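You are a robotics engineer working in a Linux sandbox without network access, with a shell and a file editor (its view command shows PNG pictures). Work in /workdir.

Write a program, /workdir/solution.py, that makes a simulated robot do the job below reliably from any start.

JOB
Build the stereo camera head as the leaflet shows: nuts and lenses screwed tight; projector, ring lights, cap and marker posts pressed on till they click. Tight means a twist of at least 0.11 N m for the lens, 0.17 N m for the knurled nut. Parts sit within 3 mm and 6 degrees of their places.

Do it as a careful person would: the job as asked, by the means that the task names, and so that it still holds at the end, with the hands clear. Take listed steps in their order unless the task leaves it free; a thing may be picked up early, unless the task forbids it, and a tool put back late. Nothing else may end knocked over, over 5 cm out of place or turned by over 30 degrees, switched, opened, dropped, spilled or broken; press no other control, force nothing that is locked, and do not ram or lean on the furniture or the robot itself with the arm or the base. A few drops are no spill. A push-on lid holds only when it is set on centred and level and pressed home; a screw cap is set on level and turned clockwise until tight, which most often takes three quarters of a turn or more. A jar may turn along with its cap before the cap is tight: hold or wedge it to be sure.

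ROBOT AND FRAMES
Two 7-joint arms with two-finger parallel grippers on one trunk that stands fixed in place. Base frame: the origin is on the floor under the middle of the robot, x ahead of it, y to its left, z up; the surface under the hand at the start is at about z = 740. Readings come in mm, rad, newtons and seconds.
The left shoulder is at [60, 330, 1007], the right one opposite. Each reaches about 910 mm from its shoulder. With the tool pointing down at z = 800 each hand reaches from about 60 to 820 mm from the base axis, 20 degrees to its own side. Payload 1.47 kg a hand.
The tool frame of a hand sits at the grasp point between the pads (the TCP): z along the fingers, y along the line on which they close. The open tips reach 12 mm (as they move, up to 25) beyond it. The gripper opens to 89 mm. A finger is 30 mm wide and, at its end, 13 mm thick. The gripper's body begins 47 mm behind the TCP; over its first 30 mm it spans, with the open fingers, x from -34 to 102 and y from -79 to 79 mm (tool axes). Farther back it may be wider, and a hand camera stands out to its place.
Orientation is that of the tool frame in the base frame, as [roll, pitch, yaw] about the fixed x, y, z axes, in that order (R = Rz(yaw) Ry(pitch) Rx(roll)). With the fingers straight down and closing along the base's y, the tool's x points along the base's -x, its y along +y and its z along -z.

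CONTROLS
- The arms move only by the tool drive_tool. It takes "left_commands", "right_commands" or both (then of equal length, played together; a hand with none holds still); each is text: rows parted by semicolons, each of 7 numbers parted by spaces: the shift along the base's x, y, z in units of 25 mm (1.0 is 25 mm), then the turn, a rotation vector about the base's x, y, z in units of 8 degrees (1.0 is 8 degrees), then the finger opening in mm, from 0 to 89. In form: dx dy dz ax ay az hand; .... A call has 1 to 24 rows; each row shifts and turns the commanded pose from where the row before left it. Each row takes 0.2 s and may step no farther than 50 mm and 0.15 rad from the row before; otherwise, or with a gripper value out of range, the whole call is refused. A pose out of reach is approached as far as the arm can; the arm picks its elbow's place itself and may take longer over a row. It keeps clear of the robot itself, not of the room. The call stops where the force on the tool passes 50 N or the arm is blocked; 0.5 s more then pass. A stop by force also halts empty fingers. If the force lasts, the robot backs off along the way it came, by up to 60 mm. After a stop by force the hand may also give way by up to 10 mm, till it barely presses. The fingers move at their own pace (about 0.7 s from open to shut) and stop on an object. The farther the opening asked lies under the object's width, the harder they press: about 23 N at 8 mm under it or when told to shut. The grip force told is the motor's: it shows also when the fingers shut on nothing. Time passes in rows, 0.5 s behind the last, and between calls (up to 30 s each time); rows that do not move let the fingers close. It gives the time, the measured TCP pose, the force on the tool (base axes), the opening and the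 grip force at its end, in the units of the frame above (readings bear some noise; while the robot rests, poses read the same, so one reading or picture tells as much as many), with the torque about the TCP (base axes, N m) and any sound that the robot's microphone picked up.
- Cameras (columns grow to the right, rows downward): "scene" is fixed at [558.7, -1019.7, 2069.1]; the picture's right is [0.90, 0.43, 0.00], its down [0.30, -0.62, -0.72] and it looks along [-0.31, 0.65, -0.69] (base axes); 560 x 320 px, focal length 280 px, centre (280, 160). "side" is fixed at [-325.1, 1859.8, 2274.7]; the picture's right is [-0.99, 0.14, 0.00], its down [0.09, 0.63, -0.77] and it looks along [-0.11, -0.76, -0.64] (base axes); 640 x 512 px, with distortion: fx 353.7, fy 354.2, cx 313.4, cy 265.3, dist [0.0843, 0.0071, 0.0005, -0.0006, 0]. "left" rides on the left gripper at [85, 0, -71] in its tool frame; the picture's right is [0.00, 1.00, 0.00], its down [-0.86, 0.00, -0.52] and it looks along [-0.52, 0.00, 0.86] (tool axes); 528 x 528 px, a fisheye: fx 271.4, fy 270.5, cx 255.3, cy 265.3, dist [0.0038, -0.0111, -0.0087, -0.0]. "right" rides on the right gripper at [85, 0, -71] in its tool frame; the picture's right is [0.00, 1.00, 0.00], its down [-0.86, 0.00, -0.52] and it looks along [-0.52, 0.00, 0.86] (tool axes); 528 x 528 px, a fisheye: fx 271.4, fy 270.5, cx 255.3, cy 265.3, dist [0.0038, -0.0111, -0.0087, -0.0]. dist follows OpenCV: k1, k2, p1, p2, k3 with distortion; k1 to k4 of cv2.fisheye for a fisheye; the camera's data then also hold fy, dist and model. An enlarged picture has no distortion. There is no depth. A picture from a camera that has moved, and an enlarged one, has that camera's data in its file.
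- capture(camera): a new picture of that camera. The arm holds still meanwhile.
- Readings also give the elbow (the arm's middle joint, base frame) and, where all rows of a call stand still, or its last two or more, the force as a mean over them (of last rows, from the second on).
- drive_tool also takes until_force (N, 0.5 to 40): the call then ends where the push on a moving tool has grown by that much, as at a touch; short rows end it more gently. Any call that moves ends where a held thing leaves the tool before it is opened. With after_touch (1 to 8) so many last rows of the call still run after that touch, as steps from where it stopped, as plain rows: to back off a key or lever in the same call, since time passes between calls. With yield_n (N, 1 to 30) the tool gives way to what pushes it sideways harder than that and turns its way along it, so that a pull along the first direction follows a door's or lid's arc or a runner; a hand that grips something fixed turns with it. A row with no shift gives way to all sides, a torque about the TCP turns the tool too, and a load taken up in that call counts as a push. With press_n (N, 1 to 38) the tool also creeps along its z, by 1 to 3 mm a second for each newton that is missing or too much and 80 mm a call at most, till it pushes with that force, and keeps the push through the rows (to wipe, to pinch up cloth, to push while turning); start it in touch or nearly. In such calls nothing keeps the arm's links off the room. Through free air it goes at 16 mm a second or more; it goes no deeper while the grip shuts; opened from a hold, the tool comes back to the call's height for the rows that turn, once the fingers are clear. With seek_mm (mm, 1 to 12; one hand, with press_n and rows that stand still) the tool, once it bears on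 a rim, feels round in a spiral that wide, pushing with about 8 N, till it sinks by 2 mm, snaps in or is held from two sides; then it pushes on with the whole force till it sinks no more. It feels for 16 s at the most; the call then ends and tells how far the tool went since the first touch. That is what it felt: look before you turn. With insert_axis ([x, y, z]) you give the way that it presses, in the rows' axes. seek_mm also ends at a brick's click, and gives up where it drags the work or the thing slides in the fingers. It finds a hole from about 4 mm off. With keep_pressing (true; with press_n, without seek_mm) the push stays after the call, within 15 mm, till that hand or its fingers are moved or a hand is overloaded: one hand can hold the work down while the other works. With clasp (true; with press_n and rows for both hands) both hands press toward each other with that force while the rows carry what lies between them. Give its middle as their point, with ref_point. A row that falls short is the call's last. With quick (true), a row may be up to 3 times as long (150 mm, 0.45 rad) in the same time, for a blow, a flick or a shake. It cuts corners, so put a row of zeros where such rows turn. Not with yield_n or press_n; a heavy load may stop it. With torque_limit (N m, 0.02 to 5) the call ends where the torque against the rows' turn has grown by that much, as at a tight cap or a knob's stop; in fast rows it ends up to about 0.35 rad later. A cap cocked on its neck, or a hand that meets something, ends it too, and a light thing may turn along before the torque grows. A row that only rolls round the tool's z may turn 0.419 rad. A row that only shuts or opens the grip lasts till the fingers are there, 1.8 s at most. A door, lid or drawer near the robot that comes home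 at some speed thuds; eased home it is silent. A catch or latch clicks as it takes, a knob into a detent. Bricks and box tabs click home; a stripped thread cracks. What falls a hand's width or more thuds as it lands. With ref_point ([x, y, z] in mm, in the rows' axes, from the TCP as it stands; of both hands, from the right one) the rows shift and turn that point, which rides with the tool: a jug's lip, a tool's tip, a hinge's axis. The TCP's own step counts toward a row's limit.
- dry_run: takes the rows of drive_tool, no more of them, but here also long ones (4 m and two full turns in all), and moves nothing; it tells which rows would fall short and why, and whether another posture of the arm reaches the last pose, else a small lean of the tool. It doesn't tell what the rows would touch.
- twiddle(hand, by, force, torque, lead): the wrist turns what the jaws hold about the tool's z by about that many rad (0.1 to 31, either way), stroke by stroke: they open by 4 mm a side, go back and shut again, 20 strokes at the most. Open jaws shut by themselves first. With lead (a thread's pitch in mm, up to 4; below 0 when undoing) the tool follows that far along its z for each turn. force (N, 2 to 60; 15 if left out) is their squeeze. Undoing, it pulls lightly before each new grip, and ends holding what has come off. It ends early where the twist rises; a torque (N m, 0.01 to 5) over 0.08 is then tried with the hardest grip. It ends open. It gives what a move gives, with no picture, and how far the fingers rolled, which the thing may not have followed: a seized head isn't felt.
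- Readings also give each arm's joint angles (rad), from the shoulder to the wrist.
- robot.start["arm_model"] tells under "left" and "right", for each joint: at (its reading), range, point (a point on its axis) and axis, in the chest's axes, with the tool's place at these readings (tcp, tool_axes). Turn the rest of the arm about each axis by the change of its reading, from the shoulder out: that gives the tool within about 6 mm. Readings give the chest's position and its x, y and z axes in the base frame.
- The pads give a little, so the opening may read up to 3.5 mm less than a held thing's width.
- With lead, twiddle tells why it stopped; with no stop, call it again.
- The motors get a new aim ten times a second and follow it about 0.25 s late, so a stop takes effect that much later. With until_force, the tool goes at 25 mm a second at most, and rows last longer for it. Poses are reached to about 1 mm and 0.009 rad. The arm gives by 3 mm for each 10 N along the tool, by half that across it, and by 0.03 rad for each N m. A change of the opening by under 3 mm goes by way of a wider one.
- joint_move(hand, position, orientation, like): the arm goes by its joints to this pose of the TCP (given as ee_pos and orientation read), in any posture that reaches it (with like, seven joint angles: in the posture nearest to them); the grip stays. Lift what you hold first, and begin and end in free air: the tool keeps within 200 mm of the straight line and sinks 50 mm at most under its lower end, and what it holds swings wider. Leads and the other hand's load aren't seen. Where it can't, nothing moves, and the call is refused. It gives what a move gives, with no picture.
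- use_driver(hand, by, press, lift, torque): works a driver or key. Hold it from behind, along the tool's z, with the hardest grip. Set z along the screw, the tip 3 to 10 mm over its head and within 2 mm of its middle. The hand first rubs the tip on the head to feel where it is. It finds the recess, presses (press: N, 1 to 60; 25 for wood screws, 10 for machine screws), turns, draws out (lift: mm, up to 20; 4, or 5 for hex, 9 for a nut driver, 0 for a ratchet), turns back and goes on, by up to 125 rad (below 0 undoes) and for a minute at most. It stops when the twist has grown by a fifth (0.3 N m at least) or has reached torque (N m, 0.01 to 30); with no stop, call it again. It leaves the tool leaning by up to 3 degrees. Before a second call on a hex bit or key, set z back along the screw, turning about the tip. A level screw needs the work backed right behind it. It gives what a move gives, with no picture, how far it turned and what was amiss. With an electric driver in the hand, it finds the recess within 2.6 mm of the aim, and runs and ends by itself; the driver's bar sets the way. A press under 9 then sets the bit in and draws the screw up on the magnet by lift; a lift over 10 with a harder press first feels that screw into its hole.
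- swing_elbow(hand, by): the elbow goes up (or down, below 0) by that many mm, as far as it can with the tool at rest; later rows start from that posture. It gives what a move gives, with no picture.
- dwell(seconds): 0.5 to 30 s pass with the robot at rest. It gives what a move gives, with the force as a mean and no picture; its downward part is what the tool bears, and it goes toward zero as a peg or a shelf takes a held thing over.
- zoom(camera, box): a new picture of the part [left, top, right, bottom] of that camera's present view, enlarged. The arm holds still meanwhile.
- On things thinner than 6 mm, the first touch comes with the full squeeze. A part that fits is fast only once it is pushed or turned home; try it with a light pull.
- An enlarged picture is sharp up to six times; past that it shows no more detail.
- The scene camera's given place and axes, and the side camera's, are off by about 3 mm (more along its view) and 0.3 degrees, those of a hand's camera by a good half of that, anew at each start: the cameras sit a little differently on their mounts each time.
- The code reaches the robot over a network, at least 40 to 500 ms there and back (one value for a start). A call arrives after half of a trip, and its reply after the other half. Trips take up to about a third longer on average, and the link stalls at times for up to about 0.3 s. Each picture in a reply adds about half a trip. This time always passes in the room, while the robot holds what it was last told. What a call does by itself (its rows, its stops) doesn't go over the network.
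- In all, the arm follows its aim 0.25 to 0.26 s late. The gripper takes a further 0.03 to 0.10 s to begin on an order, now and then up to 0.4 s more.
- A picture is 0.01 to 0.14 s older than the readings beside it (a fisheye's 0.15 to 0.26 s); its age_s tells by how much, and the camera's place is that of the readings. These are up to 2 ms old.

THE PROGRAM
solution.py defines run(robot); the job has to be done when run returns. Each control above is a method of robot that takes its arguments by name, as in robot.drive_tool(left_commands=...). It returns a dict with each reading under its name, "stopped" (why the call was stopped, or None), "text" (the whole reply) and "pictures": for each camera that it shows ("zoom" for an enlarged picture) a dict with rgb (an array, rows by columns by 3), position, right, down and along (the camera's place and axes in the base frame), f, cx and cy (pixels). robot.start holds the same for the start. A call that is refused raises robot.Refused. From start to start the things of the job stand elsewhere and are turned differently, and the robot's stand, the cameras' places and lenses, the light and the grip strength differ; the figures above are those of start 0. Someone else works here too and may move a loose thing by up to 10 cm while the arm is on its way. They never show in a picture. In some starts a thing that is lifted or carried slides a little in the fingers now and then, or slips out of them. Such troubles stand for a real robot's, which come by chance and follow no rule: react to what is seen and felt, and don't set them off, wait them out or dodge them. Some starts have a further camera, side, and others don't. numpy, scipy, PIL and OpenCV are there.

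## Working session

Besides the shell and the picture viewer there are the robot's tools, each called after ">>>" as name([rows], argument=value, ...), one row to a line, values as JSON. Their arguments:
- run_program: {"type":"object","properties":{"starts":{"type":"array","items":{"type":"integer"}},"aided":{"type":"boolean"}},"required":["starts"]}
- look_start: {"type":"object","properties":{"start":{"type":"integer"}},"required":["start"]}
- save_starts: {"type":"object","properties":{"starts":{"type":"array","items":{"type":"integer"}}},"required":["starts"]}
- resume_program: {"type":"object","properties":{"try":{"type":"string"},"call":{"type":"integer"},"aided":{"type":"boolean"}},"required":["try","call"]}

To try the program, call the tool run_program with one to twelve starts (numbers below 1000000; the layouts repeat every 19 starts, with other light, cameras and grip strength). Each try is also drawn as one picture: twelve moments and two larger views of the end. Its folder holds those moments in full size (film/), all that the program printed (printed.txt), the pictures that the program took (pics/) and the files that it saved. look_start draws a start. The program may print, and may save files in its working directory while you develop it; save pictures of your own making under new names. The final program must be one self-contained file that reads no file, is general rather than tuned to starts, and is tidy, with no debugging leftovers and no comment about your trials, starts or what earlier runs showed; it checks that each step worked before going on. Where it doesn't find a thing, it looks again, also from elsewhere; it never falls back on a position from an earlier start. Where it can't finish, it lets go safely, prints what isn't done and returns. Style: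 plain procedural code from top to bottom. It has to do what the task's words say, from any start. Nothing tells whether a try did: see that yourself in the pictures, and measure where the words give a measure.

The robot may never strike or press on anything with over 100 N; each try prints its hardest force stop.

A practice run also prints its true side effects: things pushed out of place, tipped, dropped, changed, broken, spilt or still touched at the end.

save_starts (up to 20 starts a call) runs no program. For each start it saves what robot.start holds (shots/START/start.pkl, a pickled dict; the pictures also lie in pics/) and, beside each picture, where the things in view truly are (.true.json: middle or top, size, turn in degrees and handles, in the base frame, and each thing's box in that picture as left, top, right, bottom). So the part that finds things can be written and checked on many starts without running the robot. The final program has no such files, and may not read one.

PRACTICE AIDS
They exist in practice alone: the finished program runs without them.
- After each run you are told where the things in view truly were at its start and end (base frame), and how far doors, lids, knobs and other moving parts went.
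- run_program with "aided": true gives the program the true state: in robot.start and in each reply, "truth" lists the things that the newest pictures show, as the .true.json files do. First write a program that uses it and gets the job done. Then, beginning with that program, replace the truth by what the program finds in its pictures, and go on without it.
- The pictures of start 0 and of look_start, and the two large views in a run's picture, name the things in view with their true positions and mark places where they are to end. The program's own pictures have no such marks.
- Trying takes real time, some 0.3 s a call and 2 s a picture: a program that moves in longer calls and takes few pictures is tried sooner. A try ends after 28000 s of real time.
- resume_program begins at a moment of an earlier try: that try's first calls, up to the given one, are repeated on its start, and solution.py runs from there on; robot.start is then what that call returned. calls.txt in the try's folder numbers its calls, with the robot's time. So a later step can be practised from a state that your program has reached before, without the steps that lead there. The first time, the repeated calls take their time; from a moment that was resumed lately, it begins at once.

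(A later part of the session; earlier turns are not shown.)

```bash
cd /workdir; ls; wc -l src/*.py dev/diag.py dev/exp2.py; cat build.sh; cat src/a_head.py
```

```text
__pycache__
build.sh
dev
pics
runs
shots
solution.py
src
start0
v
  547 src/a_head.py
 1055 src/b_head.py
   91 dev/diag.py
   32 dev/exp2.py
 1725 total
#!/bin/sh
cd /workdir
if [ "$1" = final ]; then cat src/a_head.py src/b_head.py > solution.py; else cat src/a_head.py src/b_head.py dev/diag.py > solution.py; fi
python3 -c "import ast;ast.parse(open('/workdir/solution.py').read())" && wc -l solution.py
"""Builds the stereo camera head with a two-armed robot.

The hand cameras find the parts by matching edge models of them. Every part is then
looked at closely, gripped, measured in the fingers, set on its place by touch, and
checked. Lengths are in mm, forces in N, angles in degrees unless said otherwise.
"""
from functools import lru_cache
from itertools import product
from types import SimpleNamespace as Record

import cv2
import numpy as np
from scipy.spatial.transform import Rotation

SIDE = {"left": 1, "right": -1}
UP = np.array([0.0, 0.0, 1.0])
WORK_AREA = (210, 900, -560, 560)
FINE, COARSE = 1.25, 2.5
# The heights over the table at which a fallen part is looked for.
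FEET = (0, 10, 22, 34, 46, 58, 70, 82)
MAP_CORNER, MAP_CELL, MAP_SIZE = (60, -760), 2.0, (470, 760)
# Room for the hand, from ample to tight: gap to other things, gap to the gripped part, cost.
MARGINS = ((8, 8, 0), (4, 6, 6), (2, 3.5, 20))
# Joint angles, in rad, from the shoulder to the wrist's last bend, with the elbow up.
EASY_POSTURE = (0, -0.3, 0, 2.2, 0, 1.2)
TONES = ("white", "dark", "red", "teal", "light")

# What is known of the robot and of the table.
state = Record(robot=None, reading={}, clicked=False, table=740.0, hands={}, worker="left",
               body=None, built=[], things=[], fixtures=[], doubt=0.0)


class Trouble(Exception):
    """A step did not work out."""


# ------------------------------------------------------------------ poses

def turn(axis, degrees):
    return Rotation.from_euler(axis, degrees, degrees=True).as_matrix()


def pose(position, rotation=np.eye(3)):
    matrix = np.eye(4)
    matrix[:3, :3], matrix[:3, 3] = rotation, position
    return matrix


def apply(matrix, points):
    return np.asarray(points, float) @ matrix[:3, :3].T + matrix[:3, 3]


def shifted(matrix, shift):
    return pose(matrix[:3, 3] + shift, matrix[:3, :3])


def raised(matrix, height):
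    return shifted(matrix, UP * height)


def heading(matrix):
    return np.degrees(np.arctan2(matrix[1, 0], matrix[0, 0]))


def tilt(matrix):
    return np.degrees(np.arccos(np.clip(matrix[2, 2], -1, 1)))


def turn_between(first, second):
    """The rotation vector, in rad, that leads from one pose's attitude to the other's."""
    return Rotation.from_matrix(second[:3, :3] @ first[:3, :3].T).as_rotvec()


def apart(first, second):
    """The distance between two poses, seen from above."""
    return np.linalg.norm(first[:2, 3] - second[:2, 3])


def fingers_down(yaw, lean=0.0):
    """A tool attitude. At yaw 0 the camera is on the robot's side; a positive lean raises it."""
    return turn("z", yaw) @ turn("y", lean) @ np.diag([-1.0, 1.0, -1.0])


# ------------------------------------------------------------------ shapes
# A shape holds edges (point, direction), solids that hide what is behind them
# (boxes, upright rods, balls), and spots of known colour.

SHAPE_COLUMNS = {"edges": 6, "boxes": 6, "rods": 5, "balls": 4, "spots": 4}


def shape(*pieces, **rows):
    return {key: np.vstack([np.reshape(piece.get(key, []), (-1, width)) for piece in (*pieces, rows)])
            for key, width in SHAPE_COLUMNS.items()}


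def moved(piece, x, y, z):
    shift = {"edges": [x, y, z, 0, 0, 0], "boxes": [x, y, z] * 2, "rods": [x, y, 0, z, z],
             "balls": [x, y, z, 0], "spots": [x, y, z, 0]}
    return {key: piece[key] + shift[key] for key in SHAPE_COLUMNS}


def line(start, end):
    start, span = np.array(start, float), np.subtract(end, start)
    length = np.linalg.norm(span)
    count = int(np.sqrt(length) * 1.6) + 1
    steps = (np.arange(count)[:, None] + 0.75) / (count + 0.5)
    return shape(edges=np.c_[start + steps * span, np.tile(span / length, (count, 1))])


def frame(x0, x1, y0, y1, z):
    corners = [(x0, y0, z), (x1, y0, z), (x1, y1, z), (x0, y1, z)]
    return shape(*(line(corners[i - 1], corners[i]) for i in range(4)))


def round_trip(count):
    angles = (np.arange(count) + 0.5) * 2 * np.pi / count
    return np.cos(angles), np.sin(angles)


def circle(radius, z):
    cos, sin = round_trip(int(np.sqrt(radius) * 9))
    return shape(edges=np.c_[radius * cos, radius * sin, z + 0 * cos, -sin, cos, 0 * cos])


def block(x0, x1, y0, y1, z0, z1):
    return shape(frame(x0, x1, y0, y1, z1), boxes=[x0, y0, z0, x1, y1, z1])


def cube(half_x, half_y, height, tone):
    """A block with all its edges, which are slightly rounded, and with colour on its sides and bottom."""
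    x, y, z = half_x - 0.25, half_y - 0.25, height / 2
    uprights = [line((i * x, j * y, 0), (i * x, j * y, height)) for i in (-1, 1) for j in (-1, 1)]
    faces = [(i * x, j * y, z + k * z) for i, j, k in product((-1, -0.6, 0.6, 1), repeat=3)
             if k < 1 and np.isclose(abs(i * j * k), 0.36)]
    return shape(block(-x, x, -y, y, 0.25, height - 0.25), frame(-x, x, -y, y, 0.25), *uprights, dabs(tone, *faces))


def rod(radius, z0, z1, bevel=0.0):
    return shape(circle(radius, z0), circle(radius - bevel, z1), rods=[0, 0, radius, z0, z1])


def paint(tone, radius, z, count=8):
    cos, sin = round_trip(count)
    return shape(spots=np.c_[radius * cos, radius * sin, z + 0 * cos, TONES.index(tone) + 0 * cos])


def dabs(tone, *points):
    return shape(spots=[(*point, TONES.index(tone)) for point in points])


EYES = [(0, -64), (0, 64)]
STUDS = [(8, -120.3), (8, 120.3)]
PEGS = [(50, -30), (-50, -110), (-50, 100)]

STUD = shape(rod(3, 0.3, 14.8), circle(1.8, 16))
PEG = shape(circle(2.2, 10.5), frame(-11, 11, -10.5, 10.5, 0), rods=[0, 0, 3, 0, 9])
BODY = shape(
    shape(*(line((x, -106, 22), (x, 106, 22)) for x in (-29, 29)), boxes=[-29, -106, 0, 29, 106, 22]),
    block(-29, 29, -134.9, -105.6, 0, 38), block(-29, 29, 105.6, 134.9, 0, 38),
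    frame(-18.8, 18.8, -13.8, 13.8, 22),
    *(frame(-18.8, 18.8, y - 18.8, y + 18.8, 22) for _, y in EYES),
    *(moved(STUD, x, y, 38) for x, y in STUDS),
    *(block(*sorted((np.sign(x) * 29, np.sign(x) * 60.8)), y - 10.6, y + 10.6, 0, 8) for x, y in PEGS),
    *(moved(shape(circle(2.2, 10.5), rods=[0, 0, 3, 0, 9]), x, y, 8) for x, y in PEGS),
    dabs("light", *((x, y, 38) for x in (-20, 20) for y in (-120, 120))))
STUD_HOLES = shape(*(moved(circle(3.65, 8), x, y, 0) for x, y in STUDS))
PLATE = shape(
    block(-29, 29, -135, 135, 0, 8), circle(11.9, 8),
    *(moved(shape(circle(15.3, 8), circle(22.9, 8), circle(26.6, 8), paint("teal", 19, 8, 4),
                  paint("light", 24.8, 8, 4)), x, y, 0) for x, y in EYES),
    STUD_HOLES, dabs("teal", *((x, y, 8) for x in (-20, 20) for y in (-120, -25, 25, 120))))
MODULE = shape(cube(18, 18, 30, "teal"), rod(14.55, 30, 42.1), circle(11.5, 42.1), paint("light", 13, 42, 4),
               paint("teal", 21, 30, 4))
PROJECTOR = shape(cube(18, 12.8, 30, "red"), rod(11, 30, 50.3, 1.2), circle(7, 50.3), paint("dark", 6, 50, 4),
                  paint("dark", 11, 42), dabs("red", *((x, y, 30) for x in (-15, 15) for y in (-9, 0, 9))))
NUT = shape(rod(12.4, 4.2, 17, 0.15), circle(3.5, 17), rod(7.5, 0, 4), circle(3.2, 0),
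            paint("light", 8, 17), paint("light", 10, 4.2))
LENS = shape(rod(16.05, 5.2, 38.8, 0.3), circle(16.05, 20), circle(11.85, 39.3), rod(11, 0, 5),
             paint("dark", 14, 39), paint("dark", 6, 39, 4), paint("dark", 6, 0, 4), paint("dark", 13.5, 5.2),
             paint("dark", 16, 10), paint("dark", 16, 33))
RING = shape(rod(27, 0.2, 14), circle(17.1, 14), circle(17.1, 0.2),
             *(paint("white", radius, z) for radius in (18.7, 25.5) for z in (0.2, 14)))
LAMPS = paint("red", 22, 14, 60)
CAP = shape(rod(14.5, 0.4, 12.6, 0.1), circle(11.2, 0.4), paint("white", 11, 12.6), paint("white", 1.5, 12.6, 4),
            paint("white", 12.8, 0.4))
POST = shape(rod(6.95, -0.2, 58), paint("light", 4, 80.5, 4), paint("light", 9.1, 71.8),
             paint("dark", 7, 25), paint("dark", 7, 45), balls=[0, 0, 71.8, 9.5])
RACK = shape(boxes=[-18, -26, -8, 18, 26, 0], rods=[0, 0, 3, 0, 10])
LEAFLET = shape(line((0, -210, 0), (0, 210, 0)), *(line((0, y, 0), (30, y, 60)) for y in (-210, 210)),
                dabs("white", *((3, y, 6) for y in range(-200, 201, 20))),
                boxes=[(z / 2 + 2, -208, 0, 300, 208, z) for z in range(10, 271, 20)])


def kind(form, size, symmetry, hold=None, seat=0.0, rim=0.0, base=None, pitch=0.0, torque=0.0, clicks=False):
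    """size: half widths and height; symmetry: the turn after which it looks the same, 0 if round;
    hold: the height at which it is gripped and how far the fingertips reach past that;
    seat and rim: the height of its foot over the table when it is home and when it first
    meets its base; base: what it goes onto, and at which height that stands."""
    return Record(shape=form, size=size, symmetry=symmetry, hold=hold, seat=seat, rim=rim, base=base,
                  pitch=pitch, torque=torque, clicks=clicks)


KINDS = {
    "face plate": kind(PLATE, (29, 135, 8), 360, (5, 3.8), 38, 58),
    "ring light": kind(RING, (27, 27, 14), 0, (9, 5.5), 47, 84.5, (LENS, 45.5), clicks=True),
    "camera module": kind(MODULE, (18, 18, 42), 90, (25, 7.5), 8, 22),
    "projector": kind(PROJECTOR, (18, 13, 50), 180, (25, 7.5), 8, 22, clicks=True),
    "lens": kind(LENS, (16, 16, 39), 0, (25, 10), 45.5, 50, (MODULE, 8), pitch=0.75, torque=0.17),
    "marker post": kind(POST, (9.5, 9.5, 81), 0, (71.8, 13), 8, 18.5, (PEG, 8), clicks=True),
    "cap": kind(CAP, (14.5, 14.5, 12.6), 0, (8, 5.5), 48.5, 58, (PROJECTOR, 8), clicks=True),
    "nut": kind(NUT, (12.4, 12.4, 17), 0, (11, 6.3), 46, 54, (STUD, 38), pitch=1.0, torque=0.25),
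}

# The leaflet's steps: each part with its place on the body.
STEPS = [("projector", (0, 0)), *(("camera module", eye) for eye in EYES), ("face plate", (0, 0)),
         *(("nut", stud) for stud in STUDS), *(("lens", eye) for eye in EYES), ("cap", (0, 0)),
         *(("ring light", eye) for eye in EYES), *(("marker post", peg) for peg in PEGS)]


def is_long(spec):
    return spec.size[1] > 100


def tip_reach(gap):
    """How far the fingertips stand beyond the TCP at this opening."""
    return np.sqrt(56.3 ** 2 - ((gap - 17) / 2) ** 2) - 31.1


def hand_boxes(gap):
    """The fingers, their links, the housing, its side levers, its plug, the camera and the wrist."""
    inner, tip = gap / 2, tip_reach(gap)
    return np.array([[-15, inner, tip - 44, 15, inner + 13, tip], [-15, -inner - 13, tip - 44, 15, -inner, tip],
                     [-16, inner, -50, 16, inner + 33, tip - 42], [-16, -inner - 33, -50, 16, -inner, tip - 42],
                     [-31, -52, -180, 31, 52, -46], [-11, -87, -95, 11, 87, -46],
                     [-58, -20, -135, -30, 20, -84], [35, -22, -135, 111, 22, -65], [-45, -45, -290, 45, 45, -140]])


def outline(form, eye):
    """A shape's edges together with the rims of its rods and balls as seen from the eye."""
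    parts = [form["edges"]]
    for x, y, radius, z0, z1 in form["rods"]:
        away = eye[:2] - (x, y)
        spread = np.arccos(min(radius / (np.linalg.norm(away) + 1e-9), 1))
        for angle in np.arctan2(away[1], away[0]) + np.array([-spread, spread]):
            at = (x + radius * np.cos(angle), y + radius * np.sin(angle))
            parts.append(line((*at, z0), (*at, z1))["edges"])
    for *centre, radius in form["balls"]:
        view = eye - centre
        distance = np.linalg.norm(view)
        axes = np.linalg.svd(view[None])[2][[1, 2, 0]]
        rim = circle(radius * np.sqrt(1 - (radius / distance) ** 2), 0)["edges"]
        parts.append(np.c_[rim[:, :3] @ axes + centre + view * (radius / distance) ** 2, rim[:, 3:] @ axes])
    return np.vstack(parts)


def hidden(form, points, eye, margin):
    """Which points the shape's solids, grown by the margin, hide from the eye."""
    ray = eye - points
    ray[np.abs(ray) < 1e-6] = 1e-6
    result = np.zeros(len(points), bool)
    for box in form["boxes"]:
        low, high = (box[:3] - margin - points) / ray, (box[3:] + margin - points) / ray
        enter, leave = np.minimum(low, high).max(1), np.maximum(low, high).min(1)
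        result |= (enter < leave) & (leave > 0) & (enter < 1)
    for x, y, radius, z0, z1 in form["rods"]:
        offset = points[:, :2] - (x, y)
        a, b = (ray[:, :2] ** 2).sum(1), (offset * ray[:, :2]).sum(1)
        root = np.sqrt(np.maximum(b * b - a * ((offset ** 2).sum(1) - (radius + margin) ** 2), 0))
        low, high = (z0 - margin - points[:, 2]) / ray[:, 2], (z1 + margin - points[:, 2]) / ray[:, 2]
        enter = np.maximum((-b - root) / a, np.minimum(low, high))
        leave = np.minimum((-b + root) / a, np.maximum(low, high))
        result |= (enter < leave) & (leave > 0) & (enter < 1)
    for *centre, radius in form["balls"]:
        along = np.clip(((centre - points) * ray).sum(1) / (ray ** 2).sum(1), 0, 1)
        result |= np.linalg.norm(points + along[:, None] * ray - centre, axis=1) < radius + margin
    return result


# ------------------------------------------------------------------ reading pictures

def camera_pose(picture):
    left, _, right = np.linalg.svd(np.array([picture["right"], picture["down"], picture["along"]], float).T)
    return pose(picture["position"], left @ right)


def make_view(hand, picture, blockers):
    """A pinhole picture with its camera; blockers are (shape, pose) pairs that stand in the way."""
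    image = cv2.GaussianBlur(picture["rgb"].astype(np.float32), (0, 0), 0.8)
    pixels = image[::6, ::6].reshape(-1, 3) + 1
    level = pixels.mean(1)
    usual = np.percentile(level, 65)
    plain = (np.ptp(pixels, axis=1) < 0.16 * level) & (level > 0.6 * usual) & (level < 1.4 * usual)
    return Record(hand=hand, image=image, blockers=blockers, mount=camera_pose(picture),
                  grey=np.median(pixels[plain] if plain.sum() > 100 else pixels, axis=0),
                  focal=picture["f"], centre=np.array([picture["cx"], picture["cy"]]))


def screened(view, *blockers):
    return Record(**{**vars(view), "blockers": [*view.blockers, *blockers]})


def camera_of(view):
    return view.mount @ state.hands[view.hand].camera_error


def project(view, points):
    local = apply(np.linalg.inv(camera_of(view)), points)
    return local[..., :2] / np.maximum(local[..., 2:], 1.0) * view.focal + view.centre


def in_picture(view, pixels):
    return ((pixels > 3) & (pixels < np.array(view.image.shape[1::-1]) - 4)).all(-1)


def sample(image, pixels):
    return cv2.remap(image, pixels.astype(np.float32), None, cv2.INTER_LINEAR, borderMode=cv2.BORDER_REPLICATE)


def tones(view, colours):
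    """How well colours fit each of TONES, from 0 to 1, judged against the table's grey."""
    red, green, blue = np.moveaxis(colours / view.grey + 0.02, -1, 0)
    level = (red + green + blue) / 3
    warm, cool = (red - green) / (red + green), (blue - red) / (blue + red)
    neutral = (0.14 - np.abs(cool)) / 0.06
    return np.clip([np.minimum((level - 1.0) / 0.2, neutral), (0.8 - level) / 0.2, (warm - 0.1) / 0.15,
                    np.minimum((cool - 0.04) / 0.06, (1.1 - level) / 0.2),
                    np.minimum((level - 0.6) / 0.2, neutral)], 0, 1)


def in_sight(view, form, place, points):
    """Which points, given in the frame of the shape at this place, the picture shows."""
    eye, world = camera_of(view)[:3, 3], apply(place, points)
    seen = in_picture(view, project(view, world)) & ~hidden(form, points, apply(np.linalg.inv(place), eye), -0.45)
    for blocker, blocker_place in view.blockers:
        back = np.linalg.inv(blocker_place)
        seen &= ~hidden(blocker, apply(back, world), apply(back, eye), 1.0)
    return seen


def edge_misfits(view, form, place, reach):
    """Looks for the shape's edges up to reach mm from where they should be. Gives the edge
    points, the direction in which each is measured, its misfit in mm and its clarity."""
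    eye = camera_of(view)[:3, 3]
    edges = outline(form, apply(np.linalg.inv(place), eye))
    edges = edges[in_sight(view, form, place, edges[:, :3])]
    points, along = apply(place, edges[:, :3]), edges[:, 3:] @ place[:3, :3].T
    if len(points) < 6:
        return np.zeros((0, 3)), np.zeros((0, 3)), np.zeros(0), np.zeros(0)
    across = np.cross(along, points - eye)
    across /= np.linalg.norm(across, axis=1, keepdims=True) + 1e-9
    pixels = project(view, points)
    tangent = project(view, points + 0.01 * along) - pixels
    tangent /= np.linalg.norm(tangent, axis=1, keepdims=True) + 1e-12
    normal = tangent[:, ::-1] * (1, -1)
    scale = ((project(view, points + 0.01 * across) - pixels) * normal).sum(1) / 0.01
    span = np.maximum(reach * np.abs(scale), 1.5)[:, None]
    steps = np.arange(-span.max() - 1.5, span.max() + 1.5, 0.5)
    track = pixels[:, None] + steps[:, None] * normal[:, None]
    profile = np.mean([sample(view.image, track + k * tangent[:, None]) for k in (-2, -1, 0, 1, 2)], axis=0)
    slope = np.sqrt(((profile[:, 2:] - profile[:, :-2]) ** 2).mean(2)) * 130 / view.grey.mean()
    before, peak, after, steps = slope[:, :-2], slope[:, 1:-1], slope[:, 2:], steps[2:-2]
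    merit = np.sqrt(np.minimum(peak, 25)) * np.exp(-(steps / span) ** 2)
    merit *= (peak >= before) & (peak > after) & (np.abs(steps) <= span)
    best = np.arange(len(points)), merit.argmax(1)
    bend = np.minimum(before[best] - 2 * peak[best] + after[best], -1e-6)
    offset = steps[best[1]] + 0.25 * np.clip((before[best] - after[best]) / bend, -2, 2)
    clarity = np.clip((peak[best] - 1.5) / 4, 0, 1) * (merit[best] > 0)
    return points, across, offset / scale, clarity


def twist_rows(points, across, place):
    """How a small shift (mm) and turn (rad) of a frame, in its own axes, moves edges across."""
    return np.c_[across @ place[:3, :3], np.cross(points - place[:3, 3], across) @ place[:3, :3]]


def twisted(place, twist):
    return place @ pose(twist[:3], Rotation.from_rotvec(twist[3:]).as_matrix())


def twist_to(place, other):
    step = np.linalg.inv(place) @ other
    return np.r_[step[:3, 3], Rotation.from_matrix(step[:3, :3]).as_rotvec()]


def solve_robustly(rows, misfits, clarity, reach, drift, leeway):
    """The step that best removes the misfits while the total drift stays within its leeway."""
    step, stiffness = np.zeros(len(drift)), (0.5 / leeway) ** 2
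    for _ in range(8):
        weights = clarity / (1 + ((misfits - rows @ step) / (0.25 * reach + 0.05)) ** 2)
        step = np.linalg.solve(rows.T @ (rows * weights[:, None]) + np.diag(stiffness),
                               rows.T @ (weights * misfits) - stiffness * drift)
    return step


def leeway_of(x, y, z, roll, pitch, yaw):
    return np.maximum(np.r_[x, y, z, np.radians([roll, pitch, yaw])], 1e-5)


def narrowing(reach):
    return [reach * 0.62 ** k for k in range(12) if reach * 0.62 ** k > 0.7] + [0.7]


def fit(form, start, views, leeway, reach, axes=np.eye(3), pivot=(0, 0, 0)):
    """Moves the shape till its edges lie on those in the pictures. The leeway tells how freely
    it may shift along the axes, and turn about them at the pivot."""
    handle = first = pose(apply(start, pivot), axes)
    to_shape = np.linalg.inv(handle) @ start
    for width in narrowing(reach):
        found = [edge_misfits(view, form, handle @ to_shape, width) for view in views]
        points, across, misfits, clarity = (np.concatenate(column) for column in zip(*found))
        rows = twist_rows(points, across, handle)
        handle = twisted(handle, solve_robustly(rows, misfits, clarity, width, twist_to(first, handle), leeway))
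    return handle @ to_shape


def best_fit(form, starts, view, leeway, reach, enough=0.7, **options):
    """Fits from one start after another till the likeness is enough. Gives the best pose and its likeness."""
    best = None, -1.0
    for start in starts:
        place = fit(form, start, [view], leeway, reach, **options)
        best = max(best, (place, likeness(form, place, [view])), key=lambda pair: pair[1])
        if best[1] > enough:
            break
    return best


def nudged(place, step):
    """A pose, and the poses a step aside from it."""
    return [shifted(place, (x, y, 0)) for x, y in product((0, -step, step), repeat=2)]


def fit_cameras(views, start):
    """Finds the body's pose together with the way each hand camera really sits on its mount.
    The arm's reading for each picture may be a little off as well."""
    sources, columns = [*SIDE, *range(len(views))], []
    for number, view in enumerate(views):
        seen, score = best_fit(BODY, nudged(start, 5), view, leeway_of(10, 10, 10, 1, 1, 2), 6.0)
        points, across, misfits, clarity = edge_misfits(view, BODY, seen, 0.7)
        body_rows, own = twist_rows(points, across, start), -twist_rows(points, across, camera_of(view))
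        rows = np.hstack([body_rows, *(own * (source in (view.hand, number)) for source in sources)])
        weights = (score > 0.6) * clarity / (1 + (misfits / 0.25) ** 2)
        columns.append((rows, misfits + body_rows @ twist_to(start, seen), weights))
    leeway = np.r_[leeway_of(10, 10, 0.1, 0.03, 0.03, 5), np.tile(leeway_of(1.7, 1.7, 2.5, 0.17, 0.17, 0.17), 2),
                   np.tile(leeway_of(0.4, 0.4, 0.4, 0.12, 0.12, 0.12), len(views))]
    twists = solve_robustly(*map(np.concatenate, zip(*columns)), np.inf, 0 * leeway, leeway).reshape(-1, 6)
    for arm, twist in zip(state.hands.values(), twists[1:]):
        arm.camera_error = twisted(arm.camera_error, twist)
    return twisted(start, twists[0])


def likeness(form, place, views):
    """The share of the shape's edges that the pictures show just where they should be."""
    found, looked_for = 0.0, 10.0
    for view in views:
        _, _, misfits, clarity = edge_misfits(view, form, place, 0.7)
        pixel = np.linalg.norm(place[:3, 3] - view.mount[:3, 3]) / view.focal
        found += (clarity / (1 + (misfits / max(0.4, 0.9 * pixel)) ** 4)).sum()
        looked_for += len(misfits)
    return found / looked_for


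def share_hidden(form, place, rows):
    """For edges or spots of a shape, the share of the directions above it from which they don't show."""
    eyes = [place[:3, 3] + (150 * cos, 150 * sin, 400) for cos, sin in zip(*round_trip(5))]
    return np.mean([hidden(form, rows[:, :3], eye, -0.45) for eye in apply(np.linalg.inv(place), eyes)], axis=0)


def telling_spots(form, place):
    """The spots that face the light from above, and the dark ones on the flanks."""
    spots = form["spots"]
    return spots[share_hidden(form, place, spots) < np.where(spots[:, 3] == TONES.index("dark"), 0.5, 0.3)]


def colour_match(form, place, views):
    """The share of right spots for that colour of the shape which fits the pictures worst."""
    marks, lit = {}, telling_spots(form, place)
    for view in views:
        spots = lit[in_sight(view, form, place, lit[:, :3])]
        if len(spots):
            fits = tones(view, sample(view.image, project(view, apply(place, spots[:, :3]))[None])[0])
            for tone, row in zip(spots[:, 3].astype(int), fits.T):
                marks.setdefault(tone, []).append(row[tone])
    return min((np.mean(row) for row in marks.values()), default=0.6)


def grid_of(area, cell):
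    return np.dstack(np.meshgrid(np.arange(*area[:2], cell), np.arange(*area[2:], cell), indexing="ij"))


def plan_maps(views, area, cell, z):
    """Edge directions and tones on a level plane, averaged over the pictures that show it."""
    grid = np.insert(grid_of(area, cell), 2, z, axis=2)
    count = np.zeros(grid.shape[:2], np.float32)
    total = np.zeros((2 + len(TONES), *count.shape), np.float32)
    for view in views:
        rows, columns = np.nonzero(in_picture(view, project(view, grid[::8, ::8])))
        if len(rows) == 0:
            continue
        window = tuple(slice(max(8 * line.min() - 8, 0), 8 * line.max() + 8) for line in (rows, columns))
        pixels = project(view, grid[window])
        inside = in_picture(view, pixels)
        blur = 0.4 * cell * view.focal / (camera_of(view)[2, 3] - z)
        top = sample(cv2.GaussianBlur(view.image, (0, 0), blur), pixels)
        gx, gy = (cv2.Sobel(top / view.grey, cv2.CV_32F, j, i, scale=1 / 8) for i, j in ((1, 0), (0, 1)))
        xx, yy, xy = (np.einsum("ijk,ijk->ij", a, b) / 3 for a, b in ((gx, gx), (gy, gy), (gx, gy)))
        layers = np.concatenate([np.array([xx - yy, 2 * xy]) / (xx + yy + 0.025 ** 2), tones(view, top)])
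        total[(slice(None), *window)] += inside * layers
        count[window] += inside
    return total / np.maximum(count, 1)


def layers_at(search, cell, border, point):
    """The plan maps of a search at the height of a point, shifted by the point's x and y."""
    z = 1.6 * cell * round(point[2] / (1.6 * cell))
    if (cell, border, z) not in search.maps:
        wide = np.add(search.area, np.array([-1, 1, -1, 1]) * border * cell)
        search.maps[cell, border, z] = plan_maps(search.views, wide, cell, state.table + z)
    i, j = np.rint(point[:2] / cell).astype(int) + border
    return search.maps[cell, border, z][:, i:i - 2 * border, j:j - 2 * border]


def candidates(spec, search, rest, count, weights=1.0):
    """The likeliest poses of a thing in the area of a search, each after its rough score;
    rest is the pose in which it would lie at the origin."""
    cell, border = (COARSE, int(spec.size[1] / COARSE) + 16) if is_long(spec) else (search.cell, 36)
    edges = outline(spec.shape, apply(np.linalg.inv(rest), (0.1, 0.1, 400)))
    edges = edges[(np.abs(edges[:, 3:] @ rest[2, :3]) < 0.5) & (share_hidden(spec.shape, rest, edges) < 0.3)]
    edges, spots = edges[::len(edges) // 100 + 1], telling_spots(spec.shape, rest)
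    whole = max(spec.symmetry, 1) if abs(rest[2, 2]) > 0.999 else 360
    best = best_yaw = 0
    for yaw in np.arange(0, whole, 3 if is_long(spec) else 6 * cell):
        place, score = pose((0, 0, 0), turn("z", yaw)) @ rest, 0
        for point, along in zip(apply(place, edges[:, :3]), edges[:, 3:] @ place[:3, :3].T):
            layers, (u, v) = layers_at(search, cell, border, point), along[:2].astype(np.float32)
            score = score + (v * v - u * u) * layers[0] - 2 * u * v * layers[1]
        score = np.maximum(score / len(edges), 0)
        for tone in set(spots[:, 3].astype(int)):
            chosen = apply(place, spots[spots[:, 3] == tone, :3])
            score *= 0.15 + 0.85 * sum(layers_at(search, cell, border, at)[2 + tone] for at in chosen) / len(chosen)
        best, best_yaw = np.maximum(best, score), np.where(score > best, yaw, best_yaw)
    result, near, grid, best = [], int(spec.size[0] / cell), grid_of(search.area, cell), best * weights
    for _ in range(count):
        i, j = np.unravel_index(best.argmax(), best.shape)
        if best[i, j] > 0.05:
            result.append((best[i, j], pose((*grid[i, j], state.table), turn("z", best_yaw[i, j])) @ rest))
        best[max(i - near, 0):i + near, max(j - near, 0):j + near] = 0
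    return result
```

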